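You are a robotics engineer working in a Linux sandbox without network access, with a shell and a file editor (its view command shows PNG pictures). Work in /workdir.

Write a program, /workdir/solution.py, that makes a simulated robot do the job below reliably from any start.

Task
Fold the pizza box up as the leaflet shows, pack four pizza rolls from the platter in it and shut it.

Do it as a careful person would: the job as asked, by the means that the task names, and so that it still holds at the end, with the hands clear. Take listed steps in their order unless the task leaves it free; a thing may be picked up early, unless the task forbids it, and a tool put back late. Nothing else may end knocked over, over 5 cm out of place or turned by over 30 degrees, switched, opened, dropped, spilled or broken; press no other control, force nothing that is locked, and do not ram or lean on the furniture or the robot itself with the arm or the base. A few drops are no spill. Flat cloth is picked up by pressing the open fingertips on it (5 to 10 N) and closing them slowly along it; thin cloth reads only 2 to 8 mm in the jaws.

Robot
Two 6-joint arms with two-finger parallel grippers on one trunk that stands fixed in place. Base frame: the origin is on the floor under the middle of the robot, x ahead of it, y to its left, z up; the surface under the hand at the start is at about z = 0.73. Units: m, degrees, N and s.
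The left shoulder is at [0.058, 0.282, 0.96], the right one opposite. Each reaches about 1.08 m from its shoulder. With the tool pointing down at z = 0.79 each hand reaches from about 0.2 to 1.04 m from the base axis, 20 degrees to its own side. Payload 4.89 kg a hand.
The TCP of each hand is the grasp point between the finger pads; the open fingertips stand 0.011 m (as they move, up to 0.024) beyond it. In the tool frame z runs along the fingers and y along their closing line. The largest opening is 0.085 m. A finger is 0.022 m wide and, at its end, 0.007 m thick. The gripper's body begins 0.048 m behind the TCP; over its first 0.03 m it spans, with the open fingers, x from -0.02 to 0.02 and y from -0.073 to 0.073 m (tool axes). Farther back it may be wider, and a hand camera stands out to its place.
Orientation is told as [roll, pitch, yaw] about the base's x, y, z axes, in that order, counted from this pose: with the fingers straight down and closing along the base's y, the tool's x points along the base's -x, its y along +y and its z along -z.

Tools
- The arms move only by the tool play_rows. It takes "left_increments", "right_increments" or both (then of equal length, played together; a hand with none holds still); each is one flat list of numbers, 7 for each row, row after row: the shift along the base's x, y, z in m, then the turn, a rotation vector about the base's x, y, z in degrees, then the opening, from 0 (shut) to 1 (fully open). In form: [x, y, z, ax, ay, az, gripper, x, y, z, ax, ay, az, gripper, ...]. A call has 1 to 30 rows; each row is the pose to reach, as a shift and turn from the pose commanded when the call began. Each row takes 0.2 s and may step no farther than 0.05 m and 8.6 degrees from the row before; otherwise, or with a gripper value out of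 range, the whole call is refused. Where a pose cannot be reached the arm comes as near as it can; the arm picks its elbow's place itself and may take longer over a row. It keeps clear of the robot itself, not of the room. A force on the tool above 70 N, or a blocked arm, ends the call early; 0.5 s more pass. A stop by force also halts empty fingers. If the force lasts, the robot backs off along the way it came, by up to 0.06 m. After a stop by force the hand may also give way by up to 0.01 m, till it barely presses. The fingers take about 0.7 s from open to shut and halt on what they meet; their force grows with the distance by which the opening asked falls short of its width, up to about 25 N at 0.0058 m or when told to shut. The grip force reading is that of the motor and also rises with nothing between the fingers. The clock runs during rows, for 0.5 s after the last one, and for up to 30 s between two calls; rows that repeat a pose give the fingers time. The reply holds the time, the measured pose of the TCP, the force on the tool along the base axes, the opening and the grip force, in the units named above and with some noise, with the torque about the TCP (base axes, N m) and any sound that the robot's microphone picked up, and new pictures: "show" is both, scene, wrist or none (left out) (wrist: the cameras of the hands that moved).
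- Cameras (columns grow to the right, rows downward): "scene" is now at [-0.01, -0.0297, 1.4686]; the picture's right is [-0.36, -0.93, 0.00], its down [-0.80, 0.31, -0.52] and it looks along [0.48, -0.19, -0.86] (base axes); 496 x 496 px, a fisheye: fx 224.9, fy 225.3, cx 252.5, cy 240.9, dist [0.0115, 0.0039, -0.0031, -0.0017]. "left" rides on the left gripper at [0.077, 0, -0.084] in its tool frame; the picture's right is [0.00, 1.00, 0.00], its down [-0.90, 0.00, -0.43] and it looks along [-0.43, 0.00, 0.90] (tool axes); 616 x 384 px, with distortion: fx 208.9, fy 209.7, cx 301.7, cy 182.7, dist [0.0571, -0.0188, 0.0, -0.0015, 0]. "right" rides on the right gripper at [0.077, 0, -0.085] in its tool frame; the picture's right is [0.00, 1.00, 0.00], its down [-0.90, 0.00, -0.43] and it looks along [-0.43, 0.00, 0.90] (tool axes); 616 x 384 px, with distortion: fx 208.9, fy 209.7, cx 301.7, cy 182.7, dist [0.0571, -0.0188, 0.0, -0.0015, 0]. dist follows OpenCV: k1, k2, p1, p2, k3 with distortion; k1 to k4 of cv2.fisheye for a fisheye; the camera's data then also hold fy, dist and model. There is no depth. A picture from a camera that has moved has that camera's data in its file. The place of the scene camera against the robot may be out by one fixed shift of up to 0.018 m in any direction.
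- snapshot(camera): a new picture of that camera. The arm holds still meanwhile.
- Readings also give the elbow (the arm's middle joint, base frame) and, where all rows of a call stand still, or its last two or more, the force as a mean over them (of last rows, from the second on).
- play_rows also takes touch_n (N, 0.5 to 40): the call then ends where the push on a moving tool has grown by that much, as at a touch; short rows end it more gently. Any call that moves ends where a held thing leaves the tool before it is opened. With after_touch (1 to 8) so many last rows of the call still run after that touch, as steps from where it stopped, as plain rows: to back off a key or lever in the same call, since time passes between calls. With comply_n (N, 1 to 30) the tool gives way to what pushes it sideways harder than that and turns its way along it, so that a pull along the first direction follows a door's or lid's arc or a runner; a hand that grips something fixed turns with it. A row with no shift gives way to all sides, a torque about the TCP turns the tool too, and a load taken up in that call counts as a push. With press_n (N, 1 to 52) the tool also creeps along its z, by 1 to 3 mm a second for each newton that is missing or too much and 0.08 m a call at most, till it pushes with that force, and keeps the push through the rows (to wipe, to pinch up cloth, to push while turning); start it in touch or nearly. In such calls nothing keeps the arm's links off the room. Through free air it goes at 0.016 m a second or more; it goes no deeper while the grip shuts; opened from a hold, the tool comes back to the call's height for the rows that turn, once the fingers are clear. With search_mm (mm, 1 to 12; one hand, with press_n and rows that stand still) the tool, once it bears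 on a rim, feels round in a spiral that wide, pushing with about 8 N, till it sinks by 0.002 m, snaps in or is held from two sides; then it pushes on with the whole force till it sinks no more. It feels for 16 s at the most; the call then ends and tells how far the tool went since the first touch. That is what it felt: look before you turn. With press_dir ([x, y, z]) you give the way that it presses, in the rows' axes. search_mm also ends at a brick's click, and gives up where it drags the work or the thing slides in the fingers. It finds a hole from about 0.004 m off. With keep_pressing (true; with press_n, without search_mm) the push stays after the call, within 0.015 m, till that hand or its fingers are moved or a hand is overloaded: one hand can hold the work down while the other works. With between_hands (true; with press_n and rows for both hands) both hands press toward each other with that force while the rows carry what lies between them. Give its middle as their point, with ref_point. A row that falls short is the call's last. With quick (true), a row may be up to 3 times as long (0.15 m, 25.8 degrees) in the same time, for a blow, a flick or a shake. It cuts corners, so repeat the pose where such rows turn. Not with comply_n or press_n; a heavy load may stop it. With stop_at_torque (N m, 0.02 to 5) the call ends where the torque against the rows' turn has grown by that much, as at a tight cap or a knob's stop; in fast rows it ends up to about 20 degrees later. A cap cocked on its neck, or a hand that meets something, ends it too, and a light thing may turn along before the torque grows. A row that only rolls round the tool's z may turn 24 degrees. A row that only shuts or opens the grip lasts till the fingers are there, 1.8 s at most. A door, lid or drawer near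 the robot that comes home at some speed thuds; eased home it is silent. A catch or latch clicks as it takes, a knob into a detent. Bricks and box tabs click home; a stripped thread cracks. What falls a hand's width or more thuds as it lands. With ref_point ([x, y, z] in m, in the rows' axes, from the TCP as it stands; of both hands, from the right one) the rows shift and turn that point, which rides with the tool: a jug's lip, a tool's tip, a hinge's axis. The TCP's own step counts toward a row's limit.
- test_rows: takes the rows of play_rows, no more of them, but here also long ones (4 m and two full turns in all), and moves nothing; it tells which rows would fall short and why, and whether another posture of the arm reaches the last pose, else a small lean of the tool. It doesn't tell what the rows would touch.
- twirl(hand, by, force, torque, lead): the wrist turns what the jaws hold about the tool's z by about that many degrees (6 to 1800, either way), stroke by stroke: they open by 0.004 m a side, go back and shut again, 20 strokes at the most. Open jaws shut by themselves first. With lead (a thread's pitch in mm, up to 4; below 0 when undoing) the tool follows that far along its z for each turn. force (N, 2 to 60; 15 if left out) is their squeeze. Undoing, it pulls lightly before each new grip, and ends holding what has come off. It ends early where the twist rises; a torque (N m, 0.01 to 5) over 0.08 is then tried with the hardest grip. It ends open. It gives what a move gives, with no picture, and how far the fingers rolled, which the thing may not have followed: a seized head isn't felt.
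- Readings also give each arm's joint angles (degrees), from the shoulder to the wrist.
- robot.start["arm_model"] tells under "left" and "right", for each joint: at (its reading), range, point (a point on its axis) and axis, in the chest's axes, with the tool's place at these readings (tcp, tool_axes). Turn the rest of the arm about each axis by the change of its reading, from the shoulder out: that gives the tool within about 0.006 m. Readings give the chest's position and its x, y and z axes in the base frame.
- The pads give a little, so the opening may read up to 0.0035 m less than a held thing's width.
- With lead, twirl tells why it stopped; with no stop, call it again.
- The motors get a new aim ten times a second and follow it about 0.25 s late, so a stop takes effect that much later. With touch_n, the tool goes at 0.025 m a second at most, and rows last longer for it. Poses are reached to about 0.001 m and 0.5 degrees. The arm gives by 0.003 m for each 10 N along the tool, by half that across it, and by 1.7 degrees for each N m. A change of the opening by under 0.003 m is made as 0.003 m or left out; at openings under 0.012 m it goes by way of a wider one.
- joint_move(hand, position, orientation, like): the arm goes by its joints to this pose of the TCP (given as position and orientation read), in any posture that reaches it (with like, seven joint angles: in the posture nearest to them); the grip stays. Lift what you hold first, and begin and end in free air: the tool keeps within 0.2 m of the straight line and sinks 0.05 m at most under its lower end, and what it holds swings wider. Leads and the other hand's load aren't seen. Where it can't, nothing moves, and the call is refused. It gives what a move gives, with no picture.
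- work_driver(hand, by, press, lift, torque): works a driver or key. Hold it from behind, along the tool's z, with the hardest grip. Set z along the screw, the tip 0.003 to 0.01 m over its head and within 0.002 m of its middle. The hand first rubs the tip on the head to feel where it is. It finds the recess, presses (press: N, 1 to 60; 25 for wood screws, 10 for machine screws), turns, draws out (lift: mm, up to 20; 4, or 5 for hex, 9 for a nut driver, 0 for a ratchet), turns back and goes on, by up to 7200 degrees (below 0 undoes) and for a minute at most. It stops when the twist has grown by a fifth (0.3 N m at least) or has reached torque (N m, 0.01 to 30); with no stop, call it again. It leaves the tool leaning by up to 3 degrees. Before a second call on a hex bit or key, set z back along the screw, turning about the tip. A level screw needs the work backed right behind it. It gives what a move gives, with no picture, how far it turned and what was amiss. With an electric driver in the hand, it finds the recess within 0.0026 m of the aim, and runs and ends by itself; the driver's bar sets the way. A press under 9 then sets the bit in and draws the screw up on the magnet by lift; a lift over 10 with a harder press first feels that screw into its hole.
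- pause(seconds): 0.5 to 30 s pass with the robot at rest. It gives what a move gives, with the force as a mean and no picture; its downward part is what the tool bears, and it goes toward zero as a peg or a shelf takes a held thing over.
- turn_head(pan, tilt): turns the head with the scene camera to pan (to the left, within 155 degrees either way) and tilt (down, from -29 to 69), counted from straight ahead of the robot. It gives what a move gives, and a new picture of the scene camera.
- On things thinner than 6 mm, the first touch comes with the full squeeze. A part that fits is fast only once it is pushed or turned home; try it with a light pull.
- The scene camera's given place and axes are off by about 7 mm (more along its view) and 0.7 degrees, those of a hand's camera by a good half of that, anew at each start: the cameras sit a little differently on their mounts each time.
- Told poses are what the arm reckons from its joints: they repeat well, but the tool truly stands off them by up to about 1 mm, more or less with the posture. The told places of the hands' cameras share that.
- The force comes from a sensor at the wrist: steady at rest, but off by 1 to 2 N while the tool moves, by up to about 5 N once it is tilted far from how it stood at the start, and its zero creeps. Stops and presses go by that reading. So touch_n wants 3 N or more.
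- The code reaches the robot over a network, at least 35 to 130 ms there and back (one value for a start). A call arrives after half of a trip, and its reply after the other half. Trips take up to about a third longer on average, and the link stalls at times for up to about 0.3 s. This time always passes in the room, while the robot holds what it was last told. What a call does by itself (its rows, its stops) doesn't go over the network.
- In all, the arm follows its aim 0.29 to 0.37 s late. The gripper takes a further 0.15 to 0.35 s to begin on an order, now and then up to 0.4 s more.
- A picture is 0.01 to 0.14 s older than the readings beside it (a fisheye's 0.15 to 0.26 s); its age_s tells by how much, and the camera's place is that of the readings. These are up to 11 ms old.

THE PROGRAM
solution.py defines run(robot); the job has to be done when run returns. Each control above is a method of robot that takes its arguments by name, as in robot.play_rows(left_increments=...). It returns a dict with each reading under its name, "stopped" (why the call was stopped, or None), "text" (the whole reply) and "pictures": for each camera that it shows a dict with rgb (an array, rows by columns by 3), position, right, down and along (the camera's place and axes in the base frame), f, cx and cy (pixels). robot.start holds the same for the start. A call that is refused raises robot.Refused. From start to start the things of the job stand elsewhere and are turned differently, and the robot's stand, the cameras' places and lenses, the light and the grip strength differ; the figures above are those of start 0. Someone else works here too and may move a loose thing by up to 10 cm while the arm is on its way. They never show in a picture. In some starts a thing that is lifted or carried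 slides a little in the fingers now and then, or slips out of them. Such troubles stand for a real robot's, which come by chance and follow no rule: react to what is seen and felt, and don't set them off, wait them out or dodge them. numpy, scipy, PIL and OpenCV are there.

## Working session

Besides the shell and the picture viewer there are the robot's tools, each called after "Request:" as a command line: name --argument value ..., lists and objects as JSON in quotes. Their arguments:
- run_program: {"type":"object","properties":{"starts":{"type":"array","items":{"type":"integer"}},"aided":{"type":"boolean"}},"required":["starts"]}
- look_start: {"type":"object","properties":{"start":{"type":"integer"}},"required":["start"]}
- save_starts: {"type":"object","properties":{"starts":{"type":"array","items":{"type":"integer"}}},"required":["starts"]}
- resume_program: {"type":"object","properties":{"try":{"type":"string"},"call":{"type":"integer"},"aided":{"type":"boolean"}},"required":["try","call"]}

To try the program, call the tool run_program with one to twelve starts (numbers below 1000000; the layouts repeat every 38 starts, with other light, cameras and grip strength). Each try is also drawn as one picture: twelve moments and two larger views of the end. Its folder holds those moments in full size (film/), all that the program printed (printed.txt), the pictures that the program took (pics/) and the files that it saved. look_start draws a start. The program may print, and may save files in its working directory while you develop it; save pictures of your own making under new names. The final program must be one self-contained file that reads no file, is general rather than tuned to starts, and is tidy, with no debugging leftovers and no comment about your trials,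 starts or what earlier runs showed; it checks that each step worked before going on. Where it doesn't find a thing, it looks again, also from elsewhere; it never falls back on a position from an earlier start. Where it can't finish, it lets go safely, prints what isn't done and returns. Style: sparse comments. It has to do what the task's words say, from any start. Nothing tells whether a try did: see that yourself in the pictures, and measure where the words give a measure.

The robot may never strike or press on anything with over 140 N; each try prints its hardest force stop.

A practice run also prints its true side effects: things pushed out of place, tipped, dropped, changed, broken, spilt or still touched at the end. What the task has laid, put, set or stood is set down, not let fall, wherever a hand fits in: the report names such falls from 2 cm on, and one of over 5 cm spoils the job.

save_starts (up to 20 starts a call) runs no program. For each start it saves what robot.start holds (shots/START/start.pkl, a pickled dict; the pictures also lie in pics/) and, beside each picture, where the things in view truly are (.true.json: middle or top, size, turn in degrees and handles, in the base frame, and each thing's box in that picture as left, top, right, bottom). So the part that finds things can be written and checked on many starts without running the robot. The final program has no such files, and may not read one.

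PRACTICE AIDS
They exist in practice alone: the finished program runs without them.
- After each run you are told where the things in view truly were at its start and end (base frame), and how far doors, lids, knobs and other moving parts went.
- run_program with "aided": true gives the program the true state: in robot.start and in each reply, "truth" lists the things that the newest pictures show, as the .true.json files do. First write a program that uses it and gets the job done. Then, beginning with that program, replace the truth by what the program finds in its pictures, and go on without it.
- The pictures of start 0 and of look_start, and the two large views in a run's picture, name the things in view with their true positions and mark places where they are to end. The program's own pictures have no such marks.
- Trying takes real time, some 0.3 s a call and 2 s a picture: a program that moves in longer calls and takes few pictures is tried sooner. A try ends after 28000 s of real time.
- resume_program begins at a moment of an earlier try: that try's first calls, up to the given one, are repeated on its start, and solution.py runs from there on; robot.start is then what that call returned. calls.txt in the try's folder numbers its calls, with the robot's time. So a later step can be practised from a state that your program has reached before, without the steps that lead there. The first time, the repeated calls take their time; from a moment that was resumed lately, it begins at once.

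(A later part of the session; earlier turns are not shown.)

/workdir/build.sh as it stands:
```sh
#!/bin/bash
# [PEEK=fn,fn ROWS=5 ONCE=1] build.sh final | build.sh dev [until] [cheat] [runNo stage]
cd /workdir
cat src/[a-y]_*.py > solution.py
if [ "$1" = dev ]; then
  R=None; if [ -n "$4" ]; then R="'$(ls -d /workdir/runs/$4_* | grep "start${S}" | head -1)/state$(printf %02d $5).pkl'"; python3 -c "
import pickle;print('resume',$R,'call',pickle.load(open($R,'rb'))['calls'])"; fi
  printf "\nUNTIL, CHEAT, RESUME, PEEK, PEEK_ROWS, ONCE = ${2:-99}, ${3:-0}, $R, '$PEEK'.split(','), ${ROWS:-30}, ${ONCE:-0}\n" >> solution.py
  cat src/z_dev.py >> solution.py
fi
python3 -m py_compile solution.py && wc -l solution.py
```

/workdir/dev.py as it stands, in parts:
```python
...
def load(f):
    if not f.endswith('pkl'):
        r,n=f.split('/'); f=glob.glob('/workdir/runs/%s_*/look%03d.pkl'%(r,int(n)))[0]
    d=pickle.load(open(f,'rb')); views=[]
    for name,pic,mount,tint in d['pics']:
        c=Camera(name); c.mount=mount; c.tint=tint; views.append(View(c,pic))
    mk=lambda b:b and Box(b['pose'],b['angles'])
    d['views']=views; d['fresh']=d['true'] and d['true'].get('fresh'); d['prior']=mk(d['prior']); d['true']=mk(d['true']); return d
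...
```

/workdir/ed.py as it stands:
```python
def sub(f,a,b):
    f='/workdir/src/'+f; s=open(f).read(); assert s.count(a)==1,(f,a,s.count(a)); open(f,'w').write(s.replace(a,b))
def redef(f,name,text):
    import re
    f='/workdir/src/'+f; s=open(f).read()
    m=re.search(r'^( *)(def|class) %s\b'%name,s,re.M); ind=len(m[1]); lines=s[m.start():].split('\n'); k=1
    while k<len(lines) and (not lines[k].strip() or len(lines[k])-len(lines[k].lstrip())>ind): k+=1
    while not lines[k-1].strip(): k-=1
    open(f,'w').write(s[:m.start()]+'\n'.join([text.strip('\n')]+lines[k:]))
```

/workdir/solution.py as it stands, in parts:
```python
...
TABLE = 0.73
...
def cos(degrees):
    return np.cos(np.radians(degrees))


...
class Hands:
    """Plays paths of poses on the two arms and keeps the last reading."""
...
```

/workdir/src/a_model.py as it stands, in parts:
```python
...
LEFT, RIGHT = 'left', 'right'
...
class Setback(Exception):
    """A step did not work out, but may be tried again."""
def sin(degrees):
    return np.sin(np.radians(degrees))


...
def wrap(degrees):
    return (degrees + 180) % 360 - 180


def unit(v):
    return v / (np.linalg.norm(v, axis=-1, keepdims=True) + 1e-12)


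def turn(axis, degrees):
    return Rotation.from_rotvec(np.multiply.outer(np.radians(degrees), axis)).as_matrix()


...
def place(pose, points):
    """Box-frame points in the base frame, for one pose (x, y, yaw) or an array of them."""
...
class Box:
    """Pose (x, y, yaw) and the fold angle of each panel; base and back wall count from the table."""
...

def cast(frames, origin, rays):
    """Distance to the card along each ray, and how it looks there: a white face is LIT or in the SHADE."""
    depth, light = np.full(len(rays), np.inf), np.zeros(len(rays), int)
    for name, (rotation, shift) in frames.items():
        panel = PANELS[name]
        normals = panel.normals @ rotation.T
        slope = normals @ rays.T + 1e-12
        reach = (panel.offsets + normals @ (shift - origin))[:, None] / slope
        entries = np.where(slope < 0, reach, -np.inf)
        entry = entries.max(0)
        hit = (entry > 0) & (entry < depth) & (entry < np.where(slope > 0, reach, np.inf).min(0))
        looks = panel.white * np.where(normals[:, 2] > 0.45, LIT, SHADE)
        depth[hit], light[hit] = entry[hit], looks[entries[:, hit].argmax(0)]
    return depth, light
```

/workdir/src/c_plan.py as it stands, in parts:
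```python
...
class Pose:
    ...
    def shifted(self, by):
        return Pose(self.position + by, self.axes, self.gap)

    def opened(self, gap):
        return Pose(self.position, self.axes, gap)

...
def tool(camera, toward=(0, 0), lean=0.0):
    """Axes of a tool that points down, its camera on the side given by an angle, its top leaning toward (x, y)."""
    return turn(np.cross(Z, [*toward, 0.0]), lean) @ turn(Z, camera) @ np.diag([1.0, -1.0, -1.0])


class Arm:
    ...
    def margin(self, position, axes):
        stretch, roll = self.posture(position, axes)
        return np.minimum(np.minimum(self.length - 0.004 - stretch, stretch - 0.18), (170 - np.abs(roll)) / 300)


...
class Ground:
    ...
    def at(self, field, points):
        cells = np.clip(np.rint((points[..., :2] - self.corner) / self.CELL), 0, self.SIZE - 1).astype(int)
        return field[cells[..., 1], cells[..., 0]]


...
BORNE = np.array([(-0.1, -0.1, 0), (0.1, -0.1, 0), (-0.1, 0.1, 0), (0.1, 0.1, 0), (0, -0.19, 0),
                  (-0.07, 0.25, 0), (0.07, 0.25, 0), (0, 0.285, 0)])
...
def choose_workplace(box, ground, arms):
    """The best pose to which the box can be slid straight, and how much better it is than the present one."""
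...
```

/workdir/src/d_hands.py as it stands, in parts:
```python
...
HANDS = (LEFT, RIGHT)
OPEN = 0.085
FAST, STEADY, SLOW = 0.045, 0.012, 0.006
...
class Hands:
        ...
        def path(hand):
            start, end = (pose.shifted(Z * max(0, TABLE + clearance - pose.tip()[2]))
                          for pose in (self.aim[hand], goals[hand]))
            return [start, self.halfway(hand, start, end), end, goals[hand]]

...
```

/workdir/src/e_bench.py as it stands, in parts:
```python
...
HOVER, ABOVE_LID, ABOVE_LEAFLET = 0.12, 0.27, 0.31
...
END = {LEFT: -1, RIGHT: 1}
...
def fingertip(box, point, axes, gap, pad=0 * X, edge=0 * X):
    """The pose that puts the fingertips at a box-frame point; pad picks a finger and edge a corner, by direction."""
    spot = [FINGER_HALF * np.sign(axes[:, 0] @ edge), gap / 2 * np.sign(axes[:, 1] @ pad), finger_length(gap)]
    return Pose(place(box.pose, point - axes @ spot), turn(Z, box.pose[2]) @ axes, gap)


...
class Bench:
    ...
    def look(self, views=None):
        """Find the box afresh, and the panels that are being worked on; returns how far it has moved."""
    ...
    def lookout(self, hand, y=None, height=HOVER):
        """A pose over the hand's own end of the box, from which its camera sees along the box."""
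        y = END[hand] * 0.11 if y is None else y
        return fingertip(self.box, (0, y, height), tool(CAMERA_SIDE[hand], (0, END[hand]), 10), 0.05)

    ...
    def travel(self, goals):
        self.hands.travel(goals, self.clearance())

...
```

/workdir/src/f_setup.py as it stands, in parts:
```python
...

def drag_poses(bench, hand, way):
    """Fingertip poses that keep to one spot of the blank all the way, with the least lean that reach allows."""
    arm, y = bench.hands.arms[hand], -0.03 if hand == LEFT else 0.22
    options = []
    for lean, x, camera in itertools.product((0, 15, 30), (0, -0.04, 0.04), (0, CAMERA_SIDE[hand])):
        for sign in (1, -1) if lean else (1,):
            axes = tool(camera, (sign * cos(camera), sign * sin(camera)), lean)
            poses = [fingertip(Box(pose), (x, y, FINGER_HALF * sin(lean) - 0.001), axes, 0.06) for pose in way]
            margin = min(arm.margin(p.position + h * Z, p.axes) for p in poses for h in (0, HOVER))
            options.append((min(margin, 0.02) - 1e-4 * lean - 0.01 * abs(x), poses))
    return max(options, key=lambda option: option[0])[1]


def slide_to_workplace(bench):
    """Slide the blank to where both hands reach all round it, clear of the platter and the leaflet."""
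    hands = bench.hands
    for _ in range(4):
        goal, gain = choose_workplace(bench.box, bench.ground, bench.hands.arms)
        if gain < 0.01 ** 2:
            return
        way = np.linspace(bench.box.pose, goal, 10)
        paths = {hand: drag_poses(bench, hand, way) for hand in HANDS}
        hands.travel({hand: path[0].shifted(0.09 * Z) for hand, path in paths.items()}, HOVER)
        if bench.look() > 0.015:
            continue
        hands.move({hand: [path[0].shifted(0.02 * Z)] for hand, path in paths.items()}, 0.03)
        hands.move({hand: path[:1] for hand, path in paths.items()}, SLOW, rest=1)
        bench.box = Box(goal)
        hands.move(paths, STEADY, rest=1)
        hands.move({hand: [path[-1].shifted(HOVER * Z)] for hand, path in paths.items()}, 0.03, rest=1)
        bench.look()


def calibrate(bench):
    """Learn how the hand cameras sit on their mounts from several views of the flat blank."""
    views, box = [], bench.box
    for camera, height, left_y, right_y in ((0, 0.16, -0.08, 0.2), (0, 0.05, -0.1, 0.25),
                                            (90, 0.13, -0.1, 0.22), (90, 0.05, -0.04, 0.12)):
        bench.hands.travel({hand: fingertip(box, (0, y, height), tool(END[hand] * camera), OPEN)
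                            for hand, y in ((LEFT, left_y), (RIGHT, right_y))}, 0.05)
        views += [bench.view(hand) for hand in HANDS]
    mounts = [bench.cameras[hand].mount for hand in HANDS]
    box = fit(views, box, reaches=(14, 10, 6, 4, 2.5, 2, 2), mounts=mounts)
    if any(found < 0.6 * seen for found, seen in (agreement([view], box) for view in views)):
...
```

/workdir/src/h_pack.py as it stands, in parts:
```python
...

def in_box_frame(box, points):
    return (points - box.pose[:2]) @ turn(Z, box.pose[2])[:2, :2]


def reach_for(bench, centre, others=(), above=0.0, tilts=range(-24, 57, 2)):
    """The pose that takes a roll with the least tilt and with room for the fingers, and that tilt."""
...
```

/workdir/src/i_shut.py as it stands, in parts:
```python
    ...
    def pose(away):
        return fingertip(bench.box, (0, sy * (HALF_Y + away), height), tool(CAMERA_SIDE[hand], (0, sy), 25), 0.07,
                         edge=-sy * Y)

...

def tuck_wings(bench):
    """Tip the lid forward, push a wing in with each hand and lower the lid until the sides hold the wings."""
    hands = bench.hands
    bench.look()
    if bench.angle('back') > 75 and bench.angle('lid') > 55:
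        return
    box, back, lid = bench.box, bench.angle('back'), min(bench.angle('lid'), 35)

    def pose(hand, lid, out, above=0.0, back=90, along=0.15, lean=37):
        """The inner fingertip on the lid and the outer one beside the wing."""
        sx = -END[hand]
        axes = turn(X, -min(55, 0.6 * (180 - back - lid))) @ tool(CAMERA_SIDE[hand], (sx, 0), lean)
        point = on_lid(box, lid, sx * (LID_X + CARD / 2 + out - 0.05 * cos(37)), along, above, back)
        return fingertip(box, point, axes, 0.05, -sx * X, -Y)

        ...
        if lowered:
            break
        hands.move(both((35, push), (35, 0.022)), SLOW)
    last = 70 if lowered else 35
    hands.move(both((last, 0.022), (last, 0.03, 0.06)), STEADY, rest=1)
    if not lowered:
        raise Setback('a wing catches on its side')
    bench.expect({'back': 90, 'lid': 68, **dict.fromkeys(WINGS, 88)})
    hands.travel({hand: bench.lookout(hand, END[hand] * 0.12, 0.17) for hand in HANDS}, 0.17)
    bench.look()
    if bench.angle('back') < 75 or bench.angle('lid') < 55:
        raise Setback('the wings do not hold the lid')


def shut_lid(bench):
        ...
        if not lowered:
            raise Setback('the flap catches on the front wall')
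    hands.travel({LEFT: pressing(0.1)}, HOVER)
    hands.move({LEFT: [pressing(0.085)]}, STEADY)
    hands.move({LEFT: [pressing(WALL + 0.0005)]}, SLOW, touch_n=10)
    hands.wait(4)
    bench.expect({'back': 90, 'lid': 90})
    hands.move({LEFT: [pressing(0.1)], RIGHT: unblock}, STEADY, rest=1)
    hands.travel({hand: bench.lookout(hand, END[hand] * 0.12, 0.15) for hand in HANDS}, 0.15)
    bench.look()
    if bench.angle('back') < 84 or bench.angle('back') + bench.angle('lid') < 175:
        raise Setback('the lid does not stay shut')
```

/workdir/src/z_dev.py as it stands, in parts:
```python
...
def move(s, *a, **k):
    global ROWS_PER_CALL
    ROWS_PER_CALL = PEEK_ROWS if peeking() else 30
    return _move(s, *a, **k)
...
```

View /workdir/tmp/a.png

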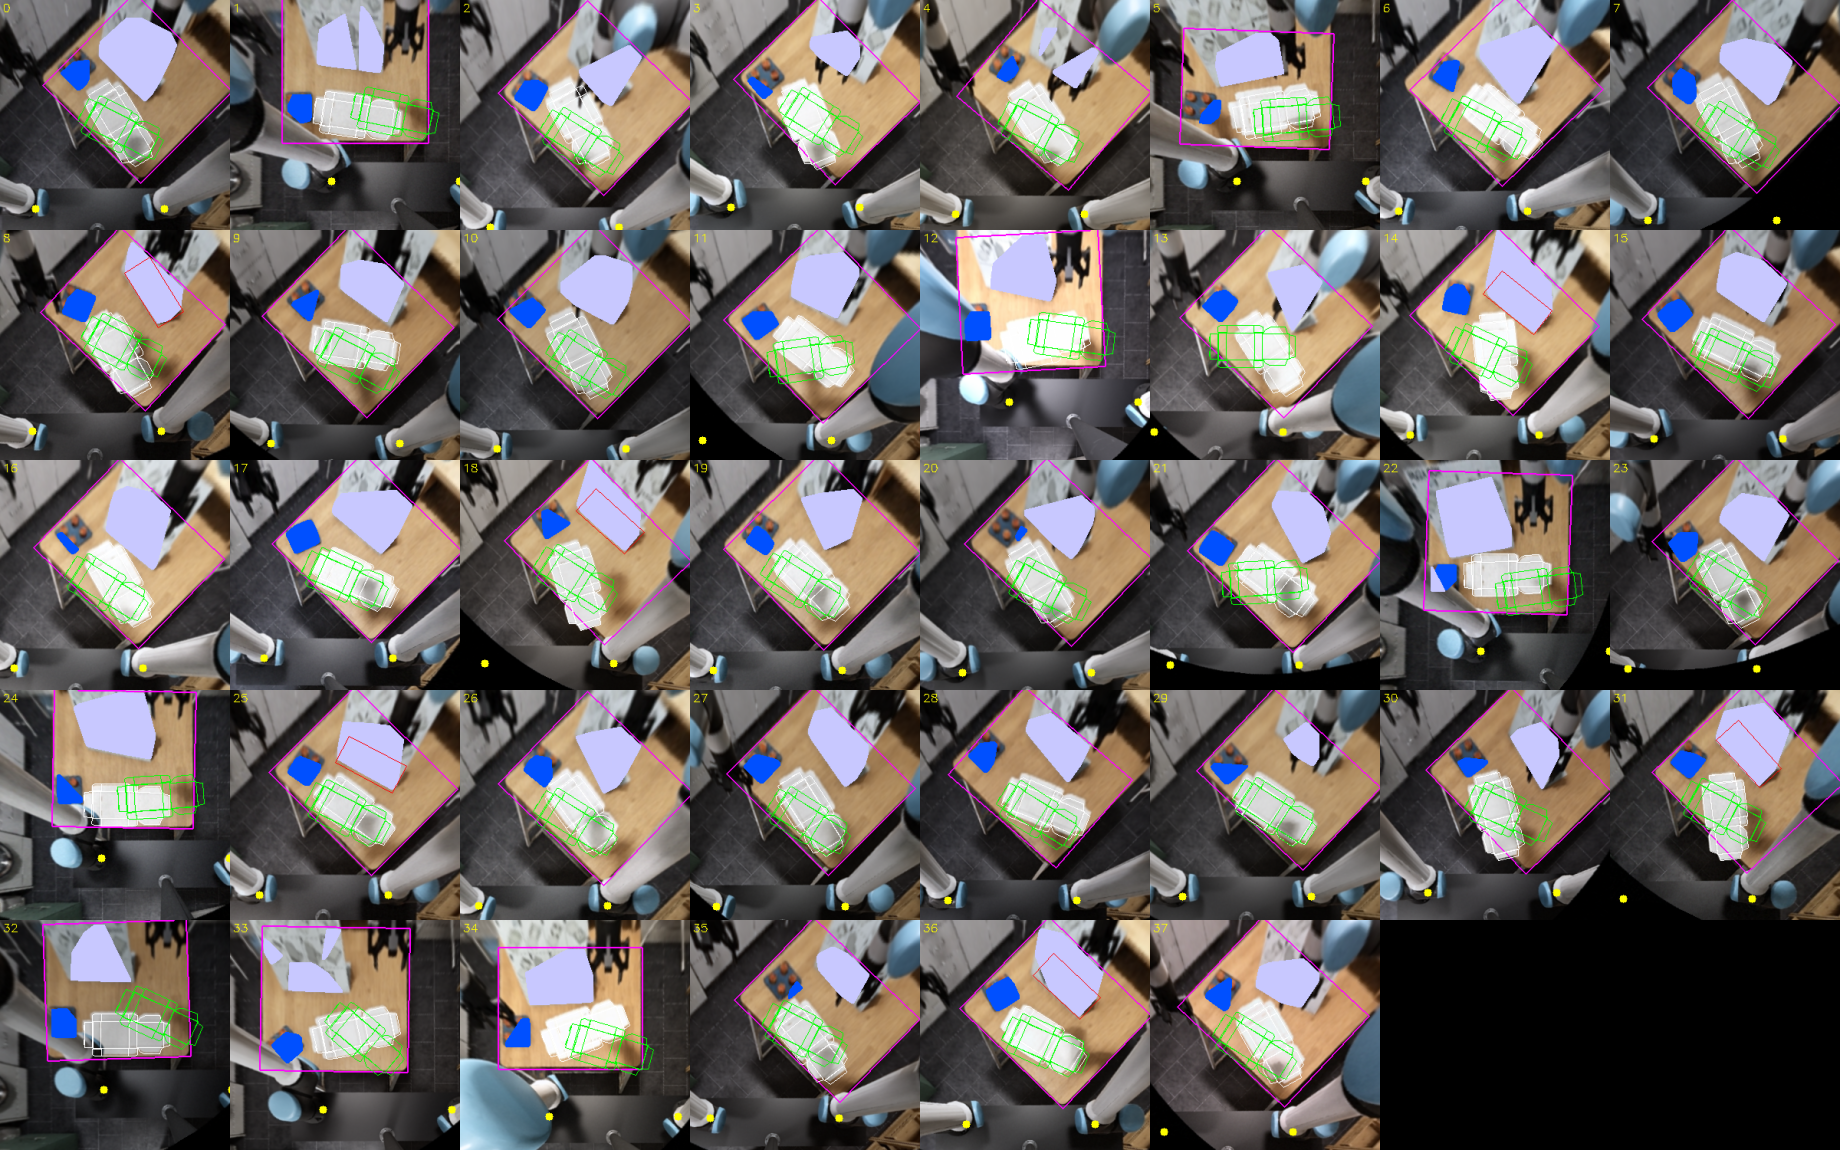

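```bash
cd /workdir && python3 - <<'E'
from ed import *
redef('f_setup.py','drag_poses','''
def in_notch(bench, hand, sx, pose, play):
    """Shut fingertips on the table in a notch of the blank, with the least lean that reach allows."""
    x, y = (0.095 + play, -0.156 - play) if hand == LEFT else (0.1155 + 1.9 * play, 0.154 + play)
    arm = bench.hands.arms[hand]
    toward = unit(in_box_frame(Box(pose), arm.base[:2]) - (sx * x, y))
    for lean in range(0, 37, 4):
        peg = fingertip(Box(pose), (sx * x, y, 0.0007 + 0.011 * sin(lean)), tool(0, toward, lean), 0.0)
        if min(arm.margin(peg.position + height * Z, peg.axes) for height in (0, HOVER)) > 0.003:
            break
    return peg
''')
redef('f_setup.py','slide_to_workplace','''
def slide_to_workplace(bench):
    """Slide the blank, between two opposite notches, to where both hands reach all round it."""
    hands, ground = bench.hands, bench.ground

    def pegs(sx, way, play):
        return {hand: [in_notch(bench, hand, -END[hand] * sx, pose, play) for pose in way] for hand in HANDS}

    def trouble(paths):
        return sum(1 + peg.axes[2, 2] + 10 * max(0, 0.09 - ground.at(ground.leaflet, peg.position))
                   + max(0, 0.01 - ground.at(ground.table, peg.position)) for path in paths.values() for peg in path)

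    for _ in range(5):
        goal, gain = choose_workplace(bench.box, ground, hands.arms)
        if gain < 0.015 ** 2 or np.abs(place(goal, BORNE) - place(bench.box.pose, BORNE)).max() < 0.012:
            return
        sx = min((1, -1), key=lambda sx: trouble(pegs(sx, np.linspace(bench.box.pose, goal, 10), 0.0015)))
        hands.travel({hand: path[0].shifted(0.1 * Z) for hand, path in pegs(sx, [bench.box.pose], 0.009).items()}, HOVER)
        if bench.look() > 0.015:
            continue
        beside = pegs(sx, [bench.box.pose], 0.009)
        hands.move({hand: [path[0].shifted(0.02 * Z)] for hand, path in beside.items()}, 0.03)
        hands.move(beside, SLOW, rest=1)
        way, bench.box = np.linspace(bench.box.pose, goal, 10), Box(goal)
        hands.move(pegs(sx, way, 0.0015), STEADY, rest=1)
        hands.move({hand: path + [path[0].shifted(HOVER * Z).opened(OPEN)] for hand, path in pegs(sx, [goal], 0.009).items()},
                   0.03, rest=1)
        bench.look()
    raise Setback('the blank does not come to a place within reach')
''')
s=open('src/h_pack.py').read()
blk='''def in_box_frame(box, points):
    return (points - box.pose[:2]) @ turn(Z, box.pose[2])[:2, :2]


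'''
sub('h_pack.py',blk,'')
sub('a_model.py','def cast(',blk+'def cast(')
sub('i_shut.py',"hands.travel({hand: bench.lookout(hand, END[hand] * 0.12, 0.17) for hand in HANDS}, 0.17)\n    bench.look()","inspect_lid(bench)")
sub('i_shut.py',"hands.travel({hand: bench.lookout(hand, END[hand] * 0.12, 0.15) for hand in HANDS}, 0.15)\n    bench.look()","inspect_lid(bench)")
sub('i_shut.py','def tuck_wings(','''def inspect_lid(bench):
    """Look at a lid that is nearly shut, with the fingers together so that they do not hide its edges."""
    bench.hands.travel({hand: bench.lookout(hand, END[hand] * 0.12, 0.18).opened(0.015) for hand in HANDS}, 0.18)
    bench.look()


def tuck_wings(''')
E
./build.sh dev 1 0
```

```text
1686 solution.py
```

Request:
run_program --starts '[31,22,2,13]' --aided true

```text
start 31: the program ran to its end; ended at 80 s after 52 calls; force stops 0; side effects: none; picture: runs/045_start31/film.png
truly, at the start (base frame, m): pizza box middle [0.675, -0.244, 0.731], turned 96.0 degrees; pizza roll middle [0.97, -0.077, 0.745], turned -100.0 degrees; pizza box inside top [0.673, -0.244, 0.733], turned 96.0 degrees; pizza roll middle [1.024, -0.013, 0.745], turned -170.0 degrees; pizza roll middle [0.954, 0.046, 0.745], turned 50.0 degrees; pizza roll middle [0.9, -0.018, 0.745], turned 120.0 degrees; pizza box left side middle [0.685, -0.355, 0.731], turned to -0.0 degrees (shut 90.0, open 0.0); pizza box left front ear middle [0.802, -0.344, 0.731], turned to -0.0 degrees (shut 90.0, open 0.0); pizza box left back ear middle [0.569, -0.366, 0.731], turned to 0.0 degrees (shut 90.0, open 0.0); pizza box front wall middle [0.791, -0.232, 0.731], turned to -0.0 degrees (shut 90.0, open 0.0); pizza box back wall middle [0.558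, -0.255, 0.731], turned to -0.0 degrees (shut 90.0, open 0.0); pizza box wall top middle [0.82, -0.23, 0.731], turned to -0.0 degrees (shut 90.0, open 0.0); pizza box leaflet middle [1.004, -0.399, 0.863], turned -138.0 degrees; pizza box inner wall middle [0.848, -0.227, 0.731], turned to 0.0 degrees (shut 90.0, open 0.0); pizza box left lid wing middle [0.453, -0.367, 0.731], turned to 0.0 degrees (shut 90.0, open 0.0); pizza box right side middle [0.664, -0.132, 0.731], turned to 0.0 degrees (shut 90.0, open 0.0)
truly, at the end (base frame, m): pizza box middle [0.664, -0.153, 0.732], turned 149.0 degrees; pizza box inside top [0.664, -0.155, 0.733], turned 149.0 degrees; pizza box back wall middle [0.604, -0.254, 0.732], turned to -0.1 degrees (shut 90.0, open 0.0); pizza box front wall middle [0.725, -0.053, 0.732], turned to 0.0 degrees (shut 90.0, open 0.0); pizza box lid middle [0.547, -0.35, 0.732], turned to 0.0 degrees (shut 90.0, open 0.0); pizza box wall top middle [0.739, -0.028, 0.732], turned to 0.0 degrees (shut 90.0, open 0.0); pizza box right back ear middle [0.508, -0.196, 0.732], turned to -0.0 degrees (shut 90.0, open 0.0); pizza box left back ear middle [0.701, -0.311, 0.732], turned to -0.1 degrees (shut 90.0, open 0.0); pizza box left side middle [0.761, -0.211, 0.732], turned to 0.1 degrees (shut 90.0, open 0.0); pizza box right side middle [0.568, -0.096, 0.732], turned to -0.1 degrees (shut 90.0, open 0.0); pizza box left front ear middle [0.821, -0.11, 0.732], turned to 0.1 degrees (shut 90.0, open 0.0); pizza box inner wall middle [0.754, -0.003, 0.732], turned to 0.0 degrees (shut 90.0, open 0.0); pizza box right front ear middle [0.628, 0.005, 0.731], turned to 0.0 degrees (shut 90.0, open 0.0); pizza box right lid wing middle [0.458,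 -0.301, 0.732], turned to -0.0 degrees (shut 90.0, open 0.0); pizza box left lid wing middle [0.633, -0.405, 0.732], turned to 0.1 degrees (shut 90.0, open 0.0); pizza box lid flap middle [0.492, -0.442, 0.732], turned to 0.0 degrees (shut 90.0, open 0.0)
truly, parts that move: pizza box left side turns from 90 (shut) to 0 (open) degrees: -0 at the start, -0.1 to 0.1 on the way, 0.1 at the end; pizza box left front ear turns from 90 (shut) to 0 (open) degrees: -0 at the start, -0 to 0.1 on the way, 0.1 at the end; pizza box left back ear turns from 90 (shut) to 0 (open) degrees: 0 at the start, -0.3 to 0 on the way, -0.1 at the end; pizza box front wall turns from 90 (shut) to 0 (open) degrees: -0 at the start, -0 to 0.1 on the way, 0 at the end; pizza box back wall turns from 90 (shut) to 0 (open) degrees: -0 at the start, -0.2 to -0 on the way, -0.1 at the end; pizza box wall top turns from 90 (shut) to 0 (open) degrees: -0 at the start, -0 to -0 on the way, 0 at the end; pizza box inner wall turns from 90 (shut) to 0 (open) degrees: 0 at the start, 0 to 0 on the way, 0 at the end; pizza box left lid wing turns from 90 (shut) to 0 (open) degrees: 0 at the start, 0 to 0.1 on the way, 0.1 at the end
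[0] #0 t0 place the blank 
  #4 t9 survey 352/402 err 5.7 4.1 0.6 BAD 0.3s
  #7 t14 slide_to_workplace 176/230 err -0.6 1.4 -0.7 0.4s
  #13 t27 slide_to_workplace 219/253 err 3.7 -4.3 0.4 BAD 0.4s
  #16 t30 slide_to_workplace 170/231 err 4.9 2.9 0.5 BAD 0.5s
  #22 t40 slide_to_workplace 210/280 err 4.7 -3.8 0.6 BAD 0.4s
  #25 t44 slide_to_workplace 191/275 err -0.5 2.3 -0.9 0.5s
  #31 t54 slide_to_workplace 246/333 err -0.4 2.3 -1.0 0.4s
  #34 t58 slide_to_workplace 192/276 err -0.4 1.7 -0.9 0.5s
  #40 t67 slide_to_workplace 240/323 err -0.7 1.8 -1.1 0.5s

start 22: the program ran to its end; ended at 62 s after 39 calls; force stops 0; side effects: none; picture: runs/045_start22/film.png
truly, at the start (base frame, m): pizza box middle [0.557, 0.33, 0.731], turned -179.0 degrees; pizza roll middle [0.576, 0.702, 0.745], turned -130.0 degrees; pizza box inside top [0.557, 0.328, 0.733], turned -179.0 degrees; pizza roll middle [0.484, 0.702, 0.745], turned 90.0 degrees; pizza roll middle [0.576, 0.618, 0.745], turned -60.0 degrees; pizza roll middle [0.484, 0.618, 0.745], turned 160.0 degrees; pizza box lid middle [0.561, 0.101, 0.731], turned to 0.0 degrees (shut 90.0, open 0.0); pizza box lid flap middle [0.563, -0.007, 0.731], turned to 0.0 degrees (shut 90.0, open 0.0); pizza box right lid wing middle [0.459, 0.096, 0.731], turned to 0.0 degrees (shut 90.0, open 0.0); pizza box left lid wing middle [0.663, 0.099, 0.731], turned to 0.0 degrees (shut 90.0, open 0.0); pizza box back wall middle [0.559, 0.213, 0.731], turned to -0.0 degrees (shut 90.0, open 0.0); pizza box right back ear middle [0.447, 0.211, 0.731], turned to 0.0 degrees (shut 90.0, open 0.0); pizza box left back ear middle [0.671, 0.215, 0.731], turned to 0.0 degrees (shut 90.0, open 0.0); platter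 middle [0.53, 0.66, 0.735], turned -90.0 degrees; pizza box inner wall middle [0.554, 0.504, 0.731], turned to 0.0 degrees (shut 90.0, open 0.0); pizza box wall top middle [0.555, 0.476, 0.731], turned to -0.0 degrees (shut 90.0, open 0.0)
truly, at the end (base frame, m): pizza box middle [0.441, 0.129, 0.732], turned -172.0 degrees; pizza box inside top [0.441, 0.127, 0.733], turned -172.0 degrees; pizza box back wall middle [0.456, 0.013, 0.732], turned to -0.0 degrees (shut 90.0, open 0.0); pizza box front wall middle [0.425, 0.245, 0.732], turned to -0.0 degrees (shut 90.0, open 0.0); pizza box wall top middle [0.421, 0.274, 0.732], turned to 0.0 degrees (shut 90.0, open 0.0); pizza box lid middle [0.471, -0.098, 0.732], turned to 0.0 degrees (shut 90.0, open 0.0); pizza box right back ear middle [0.345, -0.002, 0.732], turned to 0.0 degrees (shut 90.0, open 0.0); pizza box left back ear middle [0.567, 0.028, 0.732], turned to 0.0 degrees (shut 90.0, open 0.0); pizza box right side middle [0.33, 0.114, 0.732], turned to -0.0 degrees (shut 90.0, open 0.0); pizza box left side middle [0.552, 0.144, 0.732], turned to 0.0 degrees (shut 90.0, open 0.0); pizza box inner wall middle [0.417, 0.302, 0.732], turned to 0.0 degrees (shut 90.0, open 0.0); pizza box right front ear middle [0.314, 0.23, 0.732], turned to 0.0 degrees (shut 90.0, open 0.0); pizza box left front ear middle [0.536, 0.26, 0.732], turned to -0.0 degrees (shut 90.0, open 0.0); pizza box right lid wing middle [0.371, -0.115, 0.732], turned to -0.0 degrees (shut 90.0, open 0.0); pizza box left lid wing middle [0.573, -0.088, 0.732], turned to -0.0 degrees (shut 90.0, open 0.0); pizza box lid flap middle [0.486, -0.205, 0.732], turned to 0.0 degrees (shut 90.0, open 0.0)
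truly, parts that move: pizza box lid turns from 90 (shut) to 0 (open) degrees: 0 at the start, 0 to 0 on the way, 0 at the end; pizza box lid flap turns from 90 (shut) to 0 (open) degrees: 0 at the start, 0 to 0 on the way, 0 at the end; pizza box right lid wing turns from 90 (shut) to 0 (open) degrees: 0 at the start, 0 to 0 on the way, -0 at the end; pizza box left lid wing turns from 90 (shut) to 0 (open) degrees: 0 at the start, 0 to 0 on the way, -0 at the end; pizza box back wall turns from 90 (shut) to 0 (open) degrees: -0 at the start, -0 to -0 on the way, -0 at the end; pizza box right back ear turns from 90 (shut) to 0 (open) degrees: 0 at the start, 0 to 0 on the way, 0 at the end; pizza box left back ear turns from 90 (shut) to 0 (open) degrees: 0 at the start, 0 to 0 on the way, 0 at the end; pizza box inner wall turns from 90 (shut) to 0 (open) degrees: 0 at the start, 0 to 0 on the way, 0 at the end
[0] #0 t0 place the blank 
  #4 t7 survey 545/564 err 1.9 3.8 0.1 0.2s
  #7 t12 slide_to_workplace 246/267 err 1.6 3.2 0.2 0.2s
   #11 set_up.slide_to_workplace left hand out of reach, approached as far as the arm can: row 2 (row 2: the arm would meet the robot's body; s
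place the blank: a hand cannot reach its place
  #18 t36 survey 409/417 err 1.2 1.3 0.1 0.5s
  #21 t41 slide_to_workplace 244/250 err 1.4 3.2 -0.2 0.2s
  #27 t49 slide_to_workplace 250/265 err 1.0 1.0 -0.2 0.1s

start 2: the program ran to its end; ended at 54 s after 34 calls; force stops 0; side effects: none; picture: runs/045_start2/film.png
truly, at the start (base frame, m): pizza box middle [0.796, -0.133, 0.731], turned 118.0 degrees; pizza roll middle [0.868, 0.14, 0.745], turned 126.0 degrees; pizza box inside top [0.795, -0.134, 0.733], turned 118.0 degrees; pizza roll middle [0.945, 0.089, 0.745], turned -94.0 degrees; pizza roll middle [0.915, 0.209, 0.745], turned 56.0 degrees; pizza roll middle [0.991, 0.158, 0.745], turned -164.0 degrees; pizza box right lid wing middle [0.543, -0.154, 0.731], turned to 0.0 degrees (shut 90.0, open 0.0); pizza box lid middle [0.595, -0.242, 0.731], turned to 0.0 degrees (shut 90.0, open 0.0); pizza box right back ear middle [0.64, -0.09, 0.731], turned to 0.0 degrees (shut 90.0, open 0.0); pizza box back wall middle [0.693, -0.189, 0.731], turned to -0.0 degrees (shut 90.0, open 0.0); pizza box lid flap middle [0.5, -0.293, 0.731], turned to 0.0 degrees (shut 90.0, open 0.0); pizza box left lid wing middle [0.64, -0.333, 0.731], turned to 0.0 degrees (shut 90.0, open 0.0); pizza box left back ear middle [0.747, -0.287, 0.731], turned to 0.0 degrees (shut 90.0, open 0.0); pizza box right side middle [0.743, -0.034, 0.731], turned to 0.0 degrees (shut 90.0, open 0.0); pizza box left side middle [0.85, -0.231, 0.731], turned to 0.0 degrees (shut 90.0, open 0.0); pizza box right front ear middle [0.846, 0.022, 0.731], turned to -0.0 degrees (shut 90.0, open 0.0)
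truly, at the end (base frame, m): pizza box middle [0.656, -0.126, 0.732], turned 147.0 degrees; pizza roll middle [0.868, 0.14, 0.745], turned 126.0 degrees; pizza box inside top [0.655, -0.128, 0.733], turned 147.0 degrees; pizza roll middle [0.915, 0.209, 0.745], turned 56.0 degrees; pizza box back wall middle [0.591, -0.224, 0.732], turned to -0.0 degrees (shut 90.0, open 0.0); pizza box front wall middle [0.721, -0.028, 0.732], turned to -0.0 degrees (shut 90.0, open 0.0); pizza box wall top middle [0.737, -0.004, 0.732], turned to 0.0 degrees (shut 90.0, open 0.0); pizza box lid middle [0.53, -0.317, 0.732], turned to 0.0 degrees (shut 90.0, open 0.0); pizza box right back ear middle [0.498, -0.162, 0.732], turned to 0.0 degrees (shut 90.0, open 0.0); pizza box left back ear middle [0.685, -0.285, 0.732], turned to -0.0 degrees (shut 90.0, open 0.0); pizza box right side middle [0.562, -0.064, 0.732], turned to -0.1 degrees (shut 90.0, open 0.0); pizza box left side middle [0.75, -0.188, 0.732], turned to 0.0 degrees (shut 90.0, open 0.0); pizza box right front ear middle [0.627, 0.034, 0.732], turned to -0.0 degrees (shut 90.0, open 0.0); pizza box inner wall middle [0.752, 0.02, 0.732], turned to 0.0 degrees (shut 90.0, open 0.0); pizza box left front ear middle [0.814, -0.09, 0.732], turned to 0.0 degrees (shut 90.0, open 0.0); pizza box right lid wing middle [0.443, -0.264, 0.732], turned to 0.0 degrees (shut 90.0, open 0.0)
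truly, parts that move: pizza box right lid wing turns from 90 (shut) to 0 (open) degrees: 0 at the start, 0 to 0 on the way, 0 at the end; pizza box lid turns from 90 (shut) to 0 (open) degrees: 0 at the start, 0 to 0 on the way, 0 at the end; pizza box right back ear turns from 90 (shut) to 0 (open) degrees: 0 at the start, 0 to 0 on the way, 0 at the end; pizza box back wall turns from 90 (shut) to 0 (open) degrees: -0 at the start, -0 to -0 on the way, -0 at the end; pizza box lid flap turns from 90 (shut) to 0 (open) degrees: 0 at the start, 0 to 0 on the way, 0 at the end; pizza box left lid wing turns from 90 (shut) to 0 (open) degrees: 0 at the start, 0 to 0 on the way, 0 at the end; pizza box left back ear turns from 90 (shut) to 0 (open) degrees: 0 at the start, 0 to 0 on the way, -0 at the end; pizza box right side turns from 90 (shut) to 0 (open) degrees: 0 at the start, -0.1 to 0 on the way, -0.1 at the end
[0] #0 t0 place the blank 
  #4 t9 survey 546/547 err 4.6 -1.4 -0.1 BAD 0.2s
  #7 t14 slide_to_workplace 234/253 err 3.1 -0.8 -0.2 0.2s
  #13 t27 slide_to_workplace 293/323 err 2.9 1.0 -0.1 0.5s
  #16 t31 slide_to_workplace 260/271 err 2.6 -0.0 -0.2 0.2s
  #22 t40 slide_to_workplace 286/300 err 3.0 -0.0 -0.0 0.2s

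start 13: the program ran to its end; ended at 69 s after 43 calls; force stops 0; side effects: none; picture: runs/045_start13/film.png
truly, at the start (base frame, m): pizza box middle [0.632, -0.299, 0.731], turned 123.0 degrees; pizza roll middle [0.827, -0.013, 0.745], turned 118.0 degrees; pizza box inside top [0.631, -0.3, 0.733], turned 123.0 degrees; pizza roll middle [0.896, -0.074, 0.745], turned -102.0 degrees; pizza roll middle [0.951, -0.011, 0.745], turned -172.0 degrees; pizza roll middle [0.883, 0.05, 0.745], turned 48.0 degrees; pizza box back wall middle [0.534, -0.363, 0.731], turned to -0.0 degrees (shut 90.0, open 0.0); pizza box right back ear middle [0.473, -0.269, 0.731], turned to 0.0 degrees (shut 90.0, open 0.0); pizza box right side middle [0.571, -0.205, 0.731], turned to 0.0 degrees (shut 90.0, open 0.0); pizza box right lid wing middle [0.382, -0.34, 0.731], turned to 0.0 degrees (shut 90.0, open 0.0); pizza box lid middle [0.44, -0.424, 0.731], turned to 0.0 degrees (shut 90.0, open 0.0); pizza box left back ear middle [0.595, -0.457, 0.731], turned to 0.0 degrees (shut 90.0, open 0.0); pizza box left lid wing middle [0.493, -0.511, 0.731], turned to 0.0 degrees (shut 90.0, open 0.0); pizza box left side middle [0.693, -0.393, 0.731], turned to 0.0 degrees (shut 90.0, open 0.0); pizza box front wall middle [0.731, -0.236, 0.731], turned to -0.0 degrees (shut 90.0, open 0.0); pizza box lid flap middle [0.35, -0.483, 0.731], turned to 0.0 degrees (shut 90.0, open 0.0)
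truly, at the end (base frame, m): pizza box middle [0.632, -0.178, 0.732], turned 145.0 degrees; pizza roll middle [0.827, -0.01, 0.745], turned 118.0 degrees; pizza box inside top [0.631, -0.179, 0.733], turned 145.0 degrees; pizza roll middle [0.884, 0.052, 0.745], turned 48.0 degrees; pizza box back wall middle [0.564, -0.274, 0.732], turned to -0.0 degrees (shut 90.0, open 0.0); pizza box front wall middle [0.699, -0.082, 0.732], turned to 0.0 degrees (shut 90.0, open 0.0); pizza box lid middle [0.5, -0.366, 0.732], turned to 0.0 degrees (shut 90.0, open 0.0); pizza box right back ear middle [0.473, -0.209, 0.732], turned to 0.0 degrees (shut 90.0, open 0.0); pizza box wall top middle [0.715, -0.058, 0.732], turned to 0.0 degrees (shut 90.0, open 0.0); pizza box right side middle [0.54, -0.114, 0.732], turned to 0.0 degrees (shut 90.0, open 0.0); pizza box left back ear middle [0.657, -0.338, 0.732], turned to -0.0 degrees (shut 90.0, open 0.0); pizza box left side middle [0.724, -0.242, 0.732], turned to 0.0 degrees (shut 90.0, open 0.0); pizza box right front ear middle [0.607, -0.017, 0.732], turned to 0.0 degrees (shut 90.0, open 0.0); pizza box inner wall middle [0.732, -0.035, 0.732], turned to 0.0 degrees (shut 90.0, open 0.0); pizza box left front ear middle [0.791, -0.146, 0.732], turned to 0.0 degrees (shut 90.0, open 0.0); pizza box right lid wing middle [0.415, -0.31, 0.732], turned to 0.0 degrees (shut 90.0, open 0.0)
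truly, parts that move: pizza box back wall turns from 90 (shut) to 0 (open) degrees: -0 at the start, -0 to -0 on the way, -0 at the end; pizza box right back ear turns from 90 (shut) to 0 (open) degrees: 0 at the start, 0 to 0 on the way, 0 at the end; pizza box right side turns from 90 (shut) to 0 (open) degrees: 0 at the start, 0 to 0 on the way, 0 at the end; pizza box right lid wing turns from 90 (shut) to 0 (open) degrees: 0 at the start, 0 to 0 on the way, 0 at the end; pizza box lid turns from 90 (shut) to 0 (open) degrees: 0 at the start, 0 to 0 on the way, 0 at the end; pizza box left back ear turns from 90 (shut) to 0 (open) degrees: 0 at the start, 0 to 0.1 on the way, -0 at the end; pizza box left lid wing turns from 90 (shut) to 0 (open) degrees: 0 at the start, 0 to 0 on the way, -0 at the end; pizza box left side turns from 90 (shut) to 0 (open) degrees: 0 at the start, 0 to 0 on the way, 0 at the end
[0] #0 t0 place the blank 
  #4 t8 survey 561/565 err 4.0 4.5 -0.2 BAD 0.2s
  #7 t14 slide_to_workplace 271/272 err 3.1 3.2 -0.2 0.1s
  #13 t27 slide_to_workplace 308/314 err 2.9 3.9 -0.1 0.5s
  #16 t32 slide_to_workplace 283/285 err 3.3 4.9 -0.2 BAD 0.1s
  #22 t41 slide_to_workplace 344/344 err 3.6 3.0 -0.3 0.2s
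  #25 t46 slide_to_workplace 272/272 err 3.0 3.5 -0.3 0.2s
  #31 t56 slide_to_workplace 312/315 err 3.3 3.7 -0.2 0.2s
```

```bash
cd /workdir && python3 - <<'E'
from dev import *
for s in (31,22,2,13):
  for f in sorted(glob.glob('runs/045_start%d/look*.pkl'%s)):
    d=load(f); e=d['true'].pose-d['prior'].pose; B=turn(Z,d['true'].pose[2]).T
    print(s,f[-7:-4],d['prior'].pose.round(3),(B@[e[0],e[1],0]*1000)[:2].round(0),wrap(e[2]).round(1))
E
sed -E 's/set_up.slide_to_workplace/sl/' runs/045_start22/moves.txt | cut -c1-300 | head -12; sed -E 's/set_up.slide_to_workplace/sl/' runs/045_start31/moves.txt | cut -c1-150 | head -16
```

```text
31 004 [ 0.668 -0.247 95.965] [ 3. -7.] -0.5
31 007 [ 0.67  -0.238 96.075] [-6. -4.] -0.6
31 013 [  0.67   -0.158 152.   ] [-17.   9.] -13.4
31 016 [  0.676  -0.17  139.04 ] [-4.  4.] -0.4
31 022 [  0.656  -0.16  148.   ] [-14.   3.] -2.3
31 025 [  0.665  -0.165 146.291] [-5.  4.] -0.7
31 031 [  0.665  -0.165 152.   ] [1. 5.] -1.5
31 034 [  0.66   -0.171 149.512] [ 0. -2.] 1.0
31 040 [  0.66   -0.151 148.   ] [-5.  0.] 1.2
22 004 [   0.555    0.326 -178.845] [-3. -4.] -0.1
22 007 [   0.556    0.326 -178.875] [-2. -4.] -0.1
22 018 [   0.446    0.116 -172.   ] [-15. -40.] -9.3
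22 021 [   0.46     0.154 -181.175] [-1. -1.] -0.2
22 027 [   0.44     0.124 -172.   ] [-2. -4.] -0.4
2 004 [  0.793  -0.133 118.218] [-1. -3.] 0.2
2 007 [  0.795  -0.128 118.326] [-5.  1.] 0.2
2 013 [  0.655  -0.118 148.   ] [-30. -20.] -9.5
2 016 [  0.688  -0.122 138.36 ] [-3. -1.] 0.1
2 022 [  0.648  -0.122 148.   ] [-9. -0.] -1.5
13 004 [  0.628  -0.303 122.772] [ 1. -6.] 0.2
13 007 [  0.626  -0.298 122.815] [-4. -4.] 0.2
13 013 [  0.606  -0.148 180.   ] [-52.  29.] -19.2
13 016 [  0.642  -0.195 160.719] [-3. -4.] 0.1
13 022 [  0.632  -0.175 144.   ] [-18.   5.] 7.4
13 025 [  0.64   -0.19  151.032] [-4. -3.] 0.3
13 031 [  0.63  -0.17 144.  ] [-6.  6.] 1.1
#1 t7 survey.travel L(29.9 -200.0 310.4) F(0.2 -0.9 0.2) g85.2 R(30.6 200.2 309.9) F(-0.1 0.1 -0.1) g85.2
#5 t12 slide_to_workplace.travel L(104.3 -164.5 99.9) F(0.5 -0.1 0.1) g0.0 R(-132.9 162.7 101.1) F(-0.1 0.0 0.1) g0.0
#8 t14 sl L(104.0 -165.1 21.0) F(0.2 -0.2 -0.2) g0.0 R(-133.3 162.8 20.8) F(-0.3 -0.6 0.4) g0.0
#9 t15 sl L(103.6 -165.7 1.5) F(-0.0 -0.9 0.4) g0.0 R(-133.1 163.0 0.5) F(0.0 0.1 0.7) g0.0
#10 t22 sl L(96.6 -158.4 2.5) F(-1.5 -2.8 6.3) g0.0 R(-118.3 155.4 0.6) F(-0.1 -0.8 0.0) g0.0
#11 t23 sl L(98.3 -158.9 2.5) F(-1.6 0.4 3.8) g0.0 R(-124.7 158.8 0.4) F(-0.0 -0.2 0.1) g0.0 left hand out of reach, approached as far as the arm can: row 2 (row 2: the arm would meet the robot's body; s
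#12 t26 withdraw.back_off L(104.5 -164.8 74.6) F(-0.2 -0.6 -0.5) g85.2 R(-124.7 158.7 0.5) F(-0.4 -0.2 0.0) g0.0
#13 t27 withdraw.back_off L(104.5 -164.7 74.6) F(-0.3 -0.7 -0.4) g85.2 R(-124.4 158.9 73.4) F(-0.5 -0.0 -0.4) g85.2
#14 t32 withdraw.travel L(-0.6 -80.0 269.2) F(0.4 -1.0 -0.6) g50.4 R(0.3 179.7 269.7) F(0.1 0.2 -0.5) g50.0
#15 t36 survey.travel L(-36.6 -167.0 310.2) F(0.6 -0.6 -0.4) g85.2 R(29.8 200.3 310.3) F(-0.2 -0.1 -0.1) g85.2
#19 t41 slide_to_workplace.travel L(-103.4 -165.0 100.3) F(0.2 -0.4 0.4) g0.0 R(133.2 162.7 100.1) F(0.1 -0.1 0.2) g0.0
#22 t42 sl L(-104.6 -165.3 20.7) F(-0.2 -0.8 0.2) g0.0 R(131.9 163.2 21.0) F(0.0 -0.4 0.2) g0.0
#1 t9 survey.travel L(176.6 -45.6 310.0) F(-0.3 -0.2 0.6) g85.3 R(29.7 200.3 310.0) F(-0.3 -0.5 -0.5) g85.3
#5 t14 slide_to_workplace.travel L(104.2 -165.2 102.3) F(-0.7 -0.1 1.0) g0.0 R(-132.1 163.3 100.5) F(-0.0 -0.1 -0.2) g0.0
#8 t16 sl L(104.1 -164.9 23.4) F(-0.6 -0.2 1.1) g0.0 R(-132.7 162.5 20.7) F(0.1 -0.1 -0.2) g0.0
#9 t18 sl L(104.2 -165.0 3.3) F(-1.0 -0.2 1.1) g0.0 R(-132.7 162.6 1.1) F(-0.1 0.3 0.4) g0.0
#10 t24 sl L(97.1 -157.2 2.0) F(-1.7 0.1 3.9) g0.0 R(-118.2 155.2 2.6) F(2.5 1.8 6.3) g0.0
#11 t27 sl L(104.3 -165.0 133.8) F(0.4 -0.1 0.7) g85.3 R(-132.6 162.5 134.2) F(0.4 0.2 -0.7) g85.3
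#14 t30 slide_to_workplace.travel L(104.1 -164.5 100.3) F(-0.1 -0.1 1.2) g0.0 R(-132.7 162.4 100.5) F(0.2 0.4 0.4) g0.0
#17 t32 sl L(103.9 -165.3 21.0) F(-0.1 0.1 -0.1) g0.0 R(-132.8 163.4 21.2) F(0.1 0.3 -0.1) g0.0
#18 t34 sl L(103.6 -165.2 0.6) F(-0.7 0.3 1.1) g0.0 R(-132.5 162.7 0.6) F(0.2 0.1 0.5) g0.0
#19 t38 sl L(96.4 -158.0 1.3) F(0.2 -0.9 1.8) g0.0 R(-118.6 155.6 2.4) F(0.5 1.1 2.6) g0.0
#20 t40 sl L(104.3 -165.0 134.2) F(-0.2 0.2 0.3) g85.3 R(-131.8 163.1 134.3) F(0.1 0.1 0.1) g85.3
#23 t44 slide_to_workplace.travel L(-104.2 -165.2 102.7) F(0.1 0.4 0.7) g0.0 R(133.2 163.3 100.7) F(-0.1 0.0 0.5) g0.0
#26 t47 sl L(-103.7 -164.7 22.3) F(-0.1 0.4 0.9) g0.0 R(132.2 162.3 21.2) F(-0.2 0.1 0.8) g0.0
#27 t48 sl L(-103.6 -165.2 1.8) F(-0.9 -0.1 1.0) g0.0 R(132.3 162.8 1.2) F(-0.0 0.2 0.2) g0.0
#28 t52 sl L(-96.8 -157.5 1.1) F(-0.8 1.4 0.9) g0.0 R(117.7 155.1 0.9) F(0.8 -0.0 -0.1) g0.0
#29 t54 sl L(-103.2 -165.2 134.2) F(-0.8 0.2 0.3) g85.3 R(132.4 162.9 134.3) F(0.1 0.2 -0.5) g84.8
```

```bash
cd /workdir && cat src/[a-e]_*.py > solution.py && cat >> solution.py <<'E'
import pickle
def run(robot):
    h=Hands(robot); out=[]; first=True
    for hand in (LEFT,):
        arm=h.arms[hand]; aim=h.aim[hand]
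        for th in (-60,-35,-10,15):
            d=np.array([cos(th),sin(th),0])
            for cam in (180,135,90,-135):
                for lean in (0,20,40,-20):
                    for z in (0.0,0.15):
                        ax=tool(cam,-d[:2],lean); rs=np.arange(.6,.17,-.015)
                        P=[np.r_[arm.base[:2],TABLE+z]+r*d-ax[:,2]*0.02 for r in rs]
                        inc=[float(v) for p in P for v in (*(p-aim.position),*Rotation.from_matrix(ax@aim.axes.T).as_rotvec(True),.5)]
                        r=robot.test_rows(**{hand+'_increments':inc})
                        out.append((hand,th,cam,lean,z,P,ax,r['text']))
    pickle.dump(out,open('reach.pkl','wb'))
E
```

```text
(no output)
```

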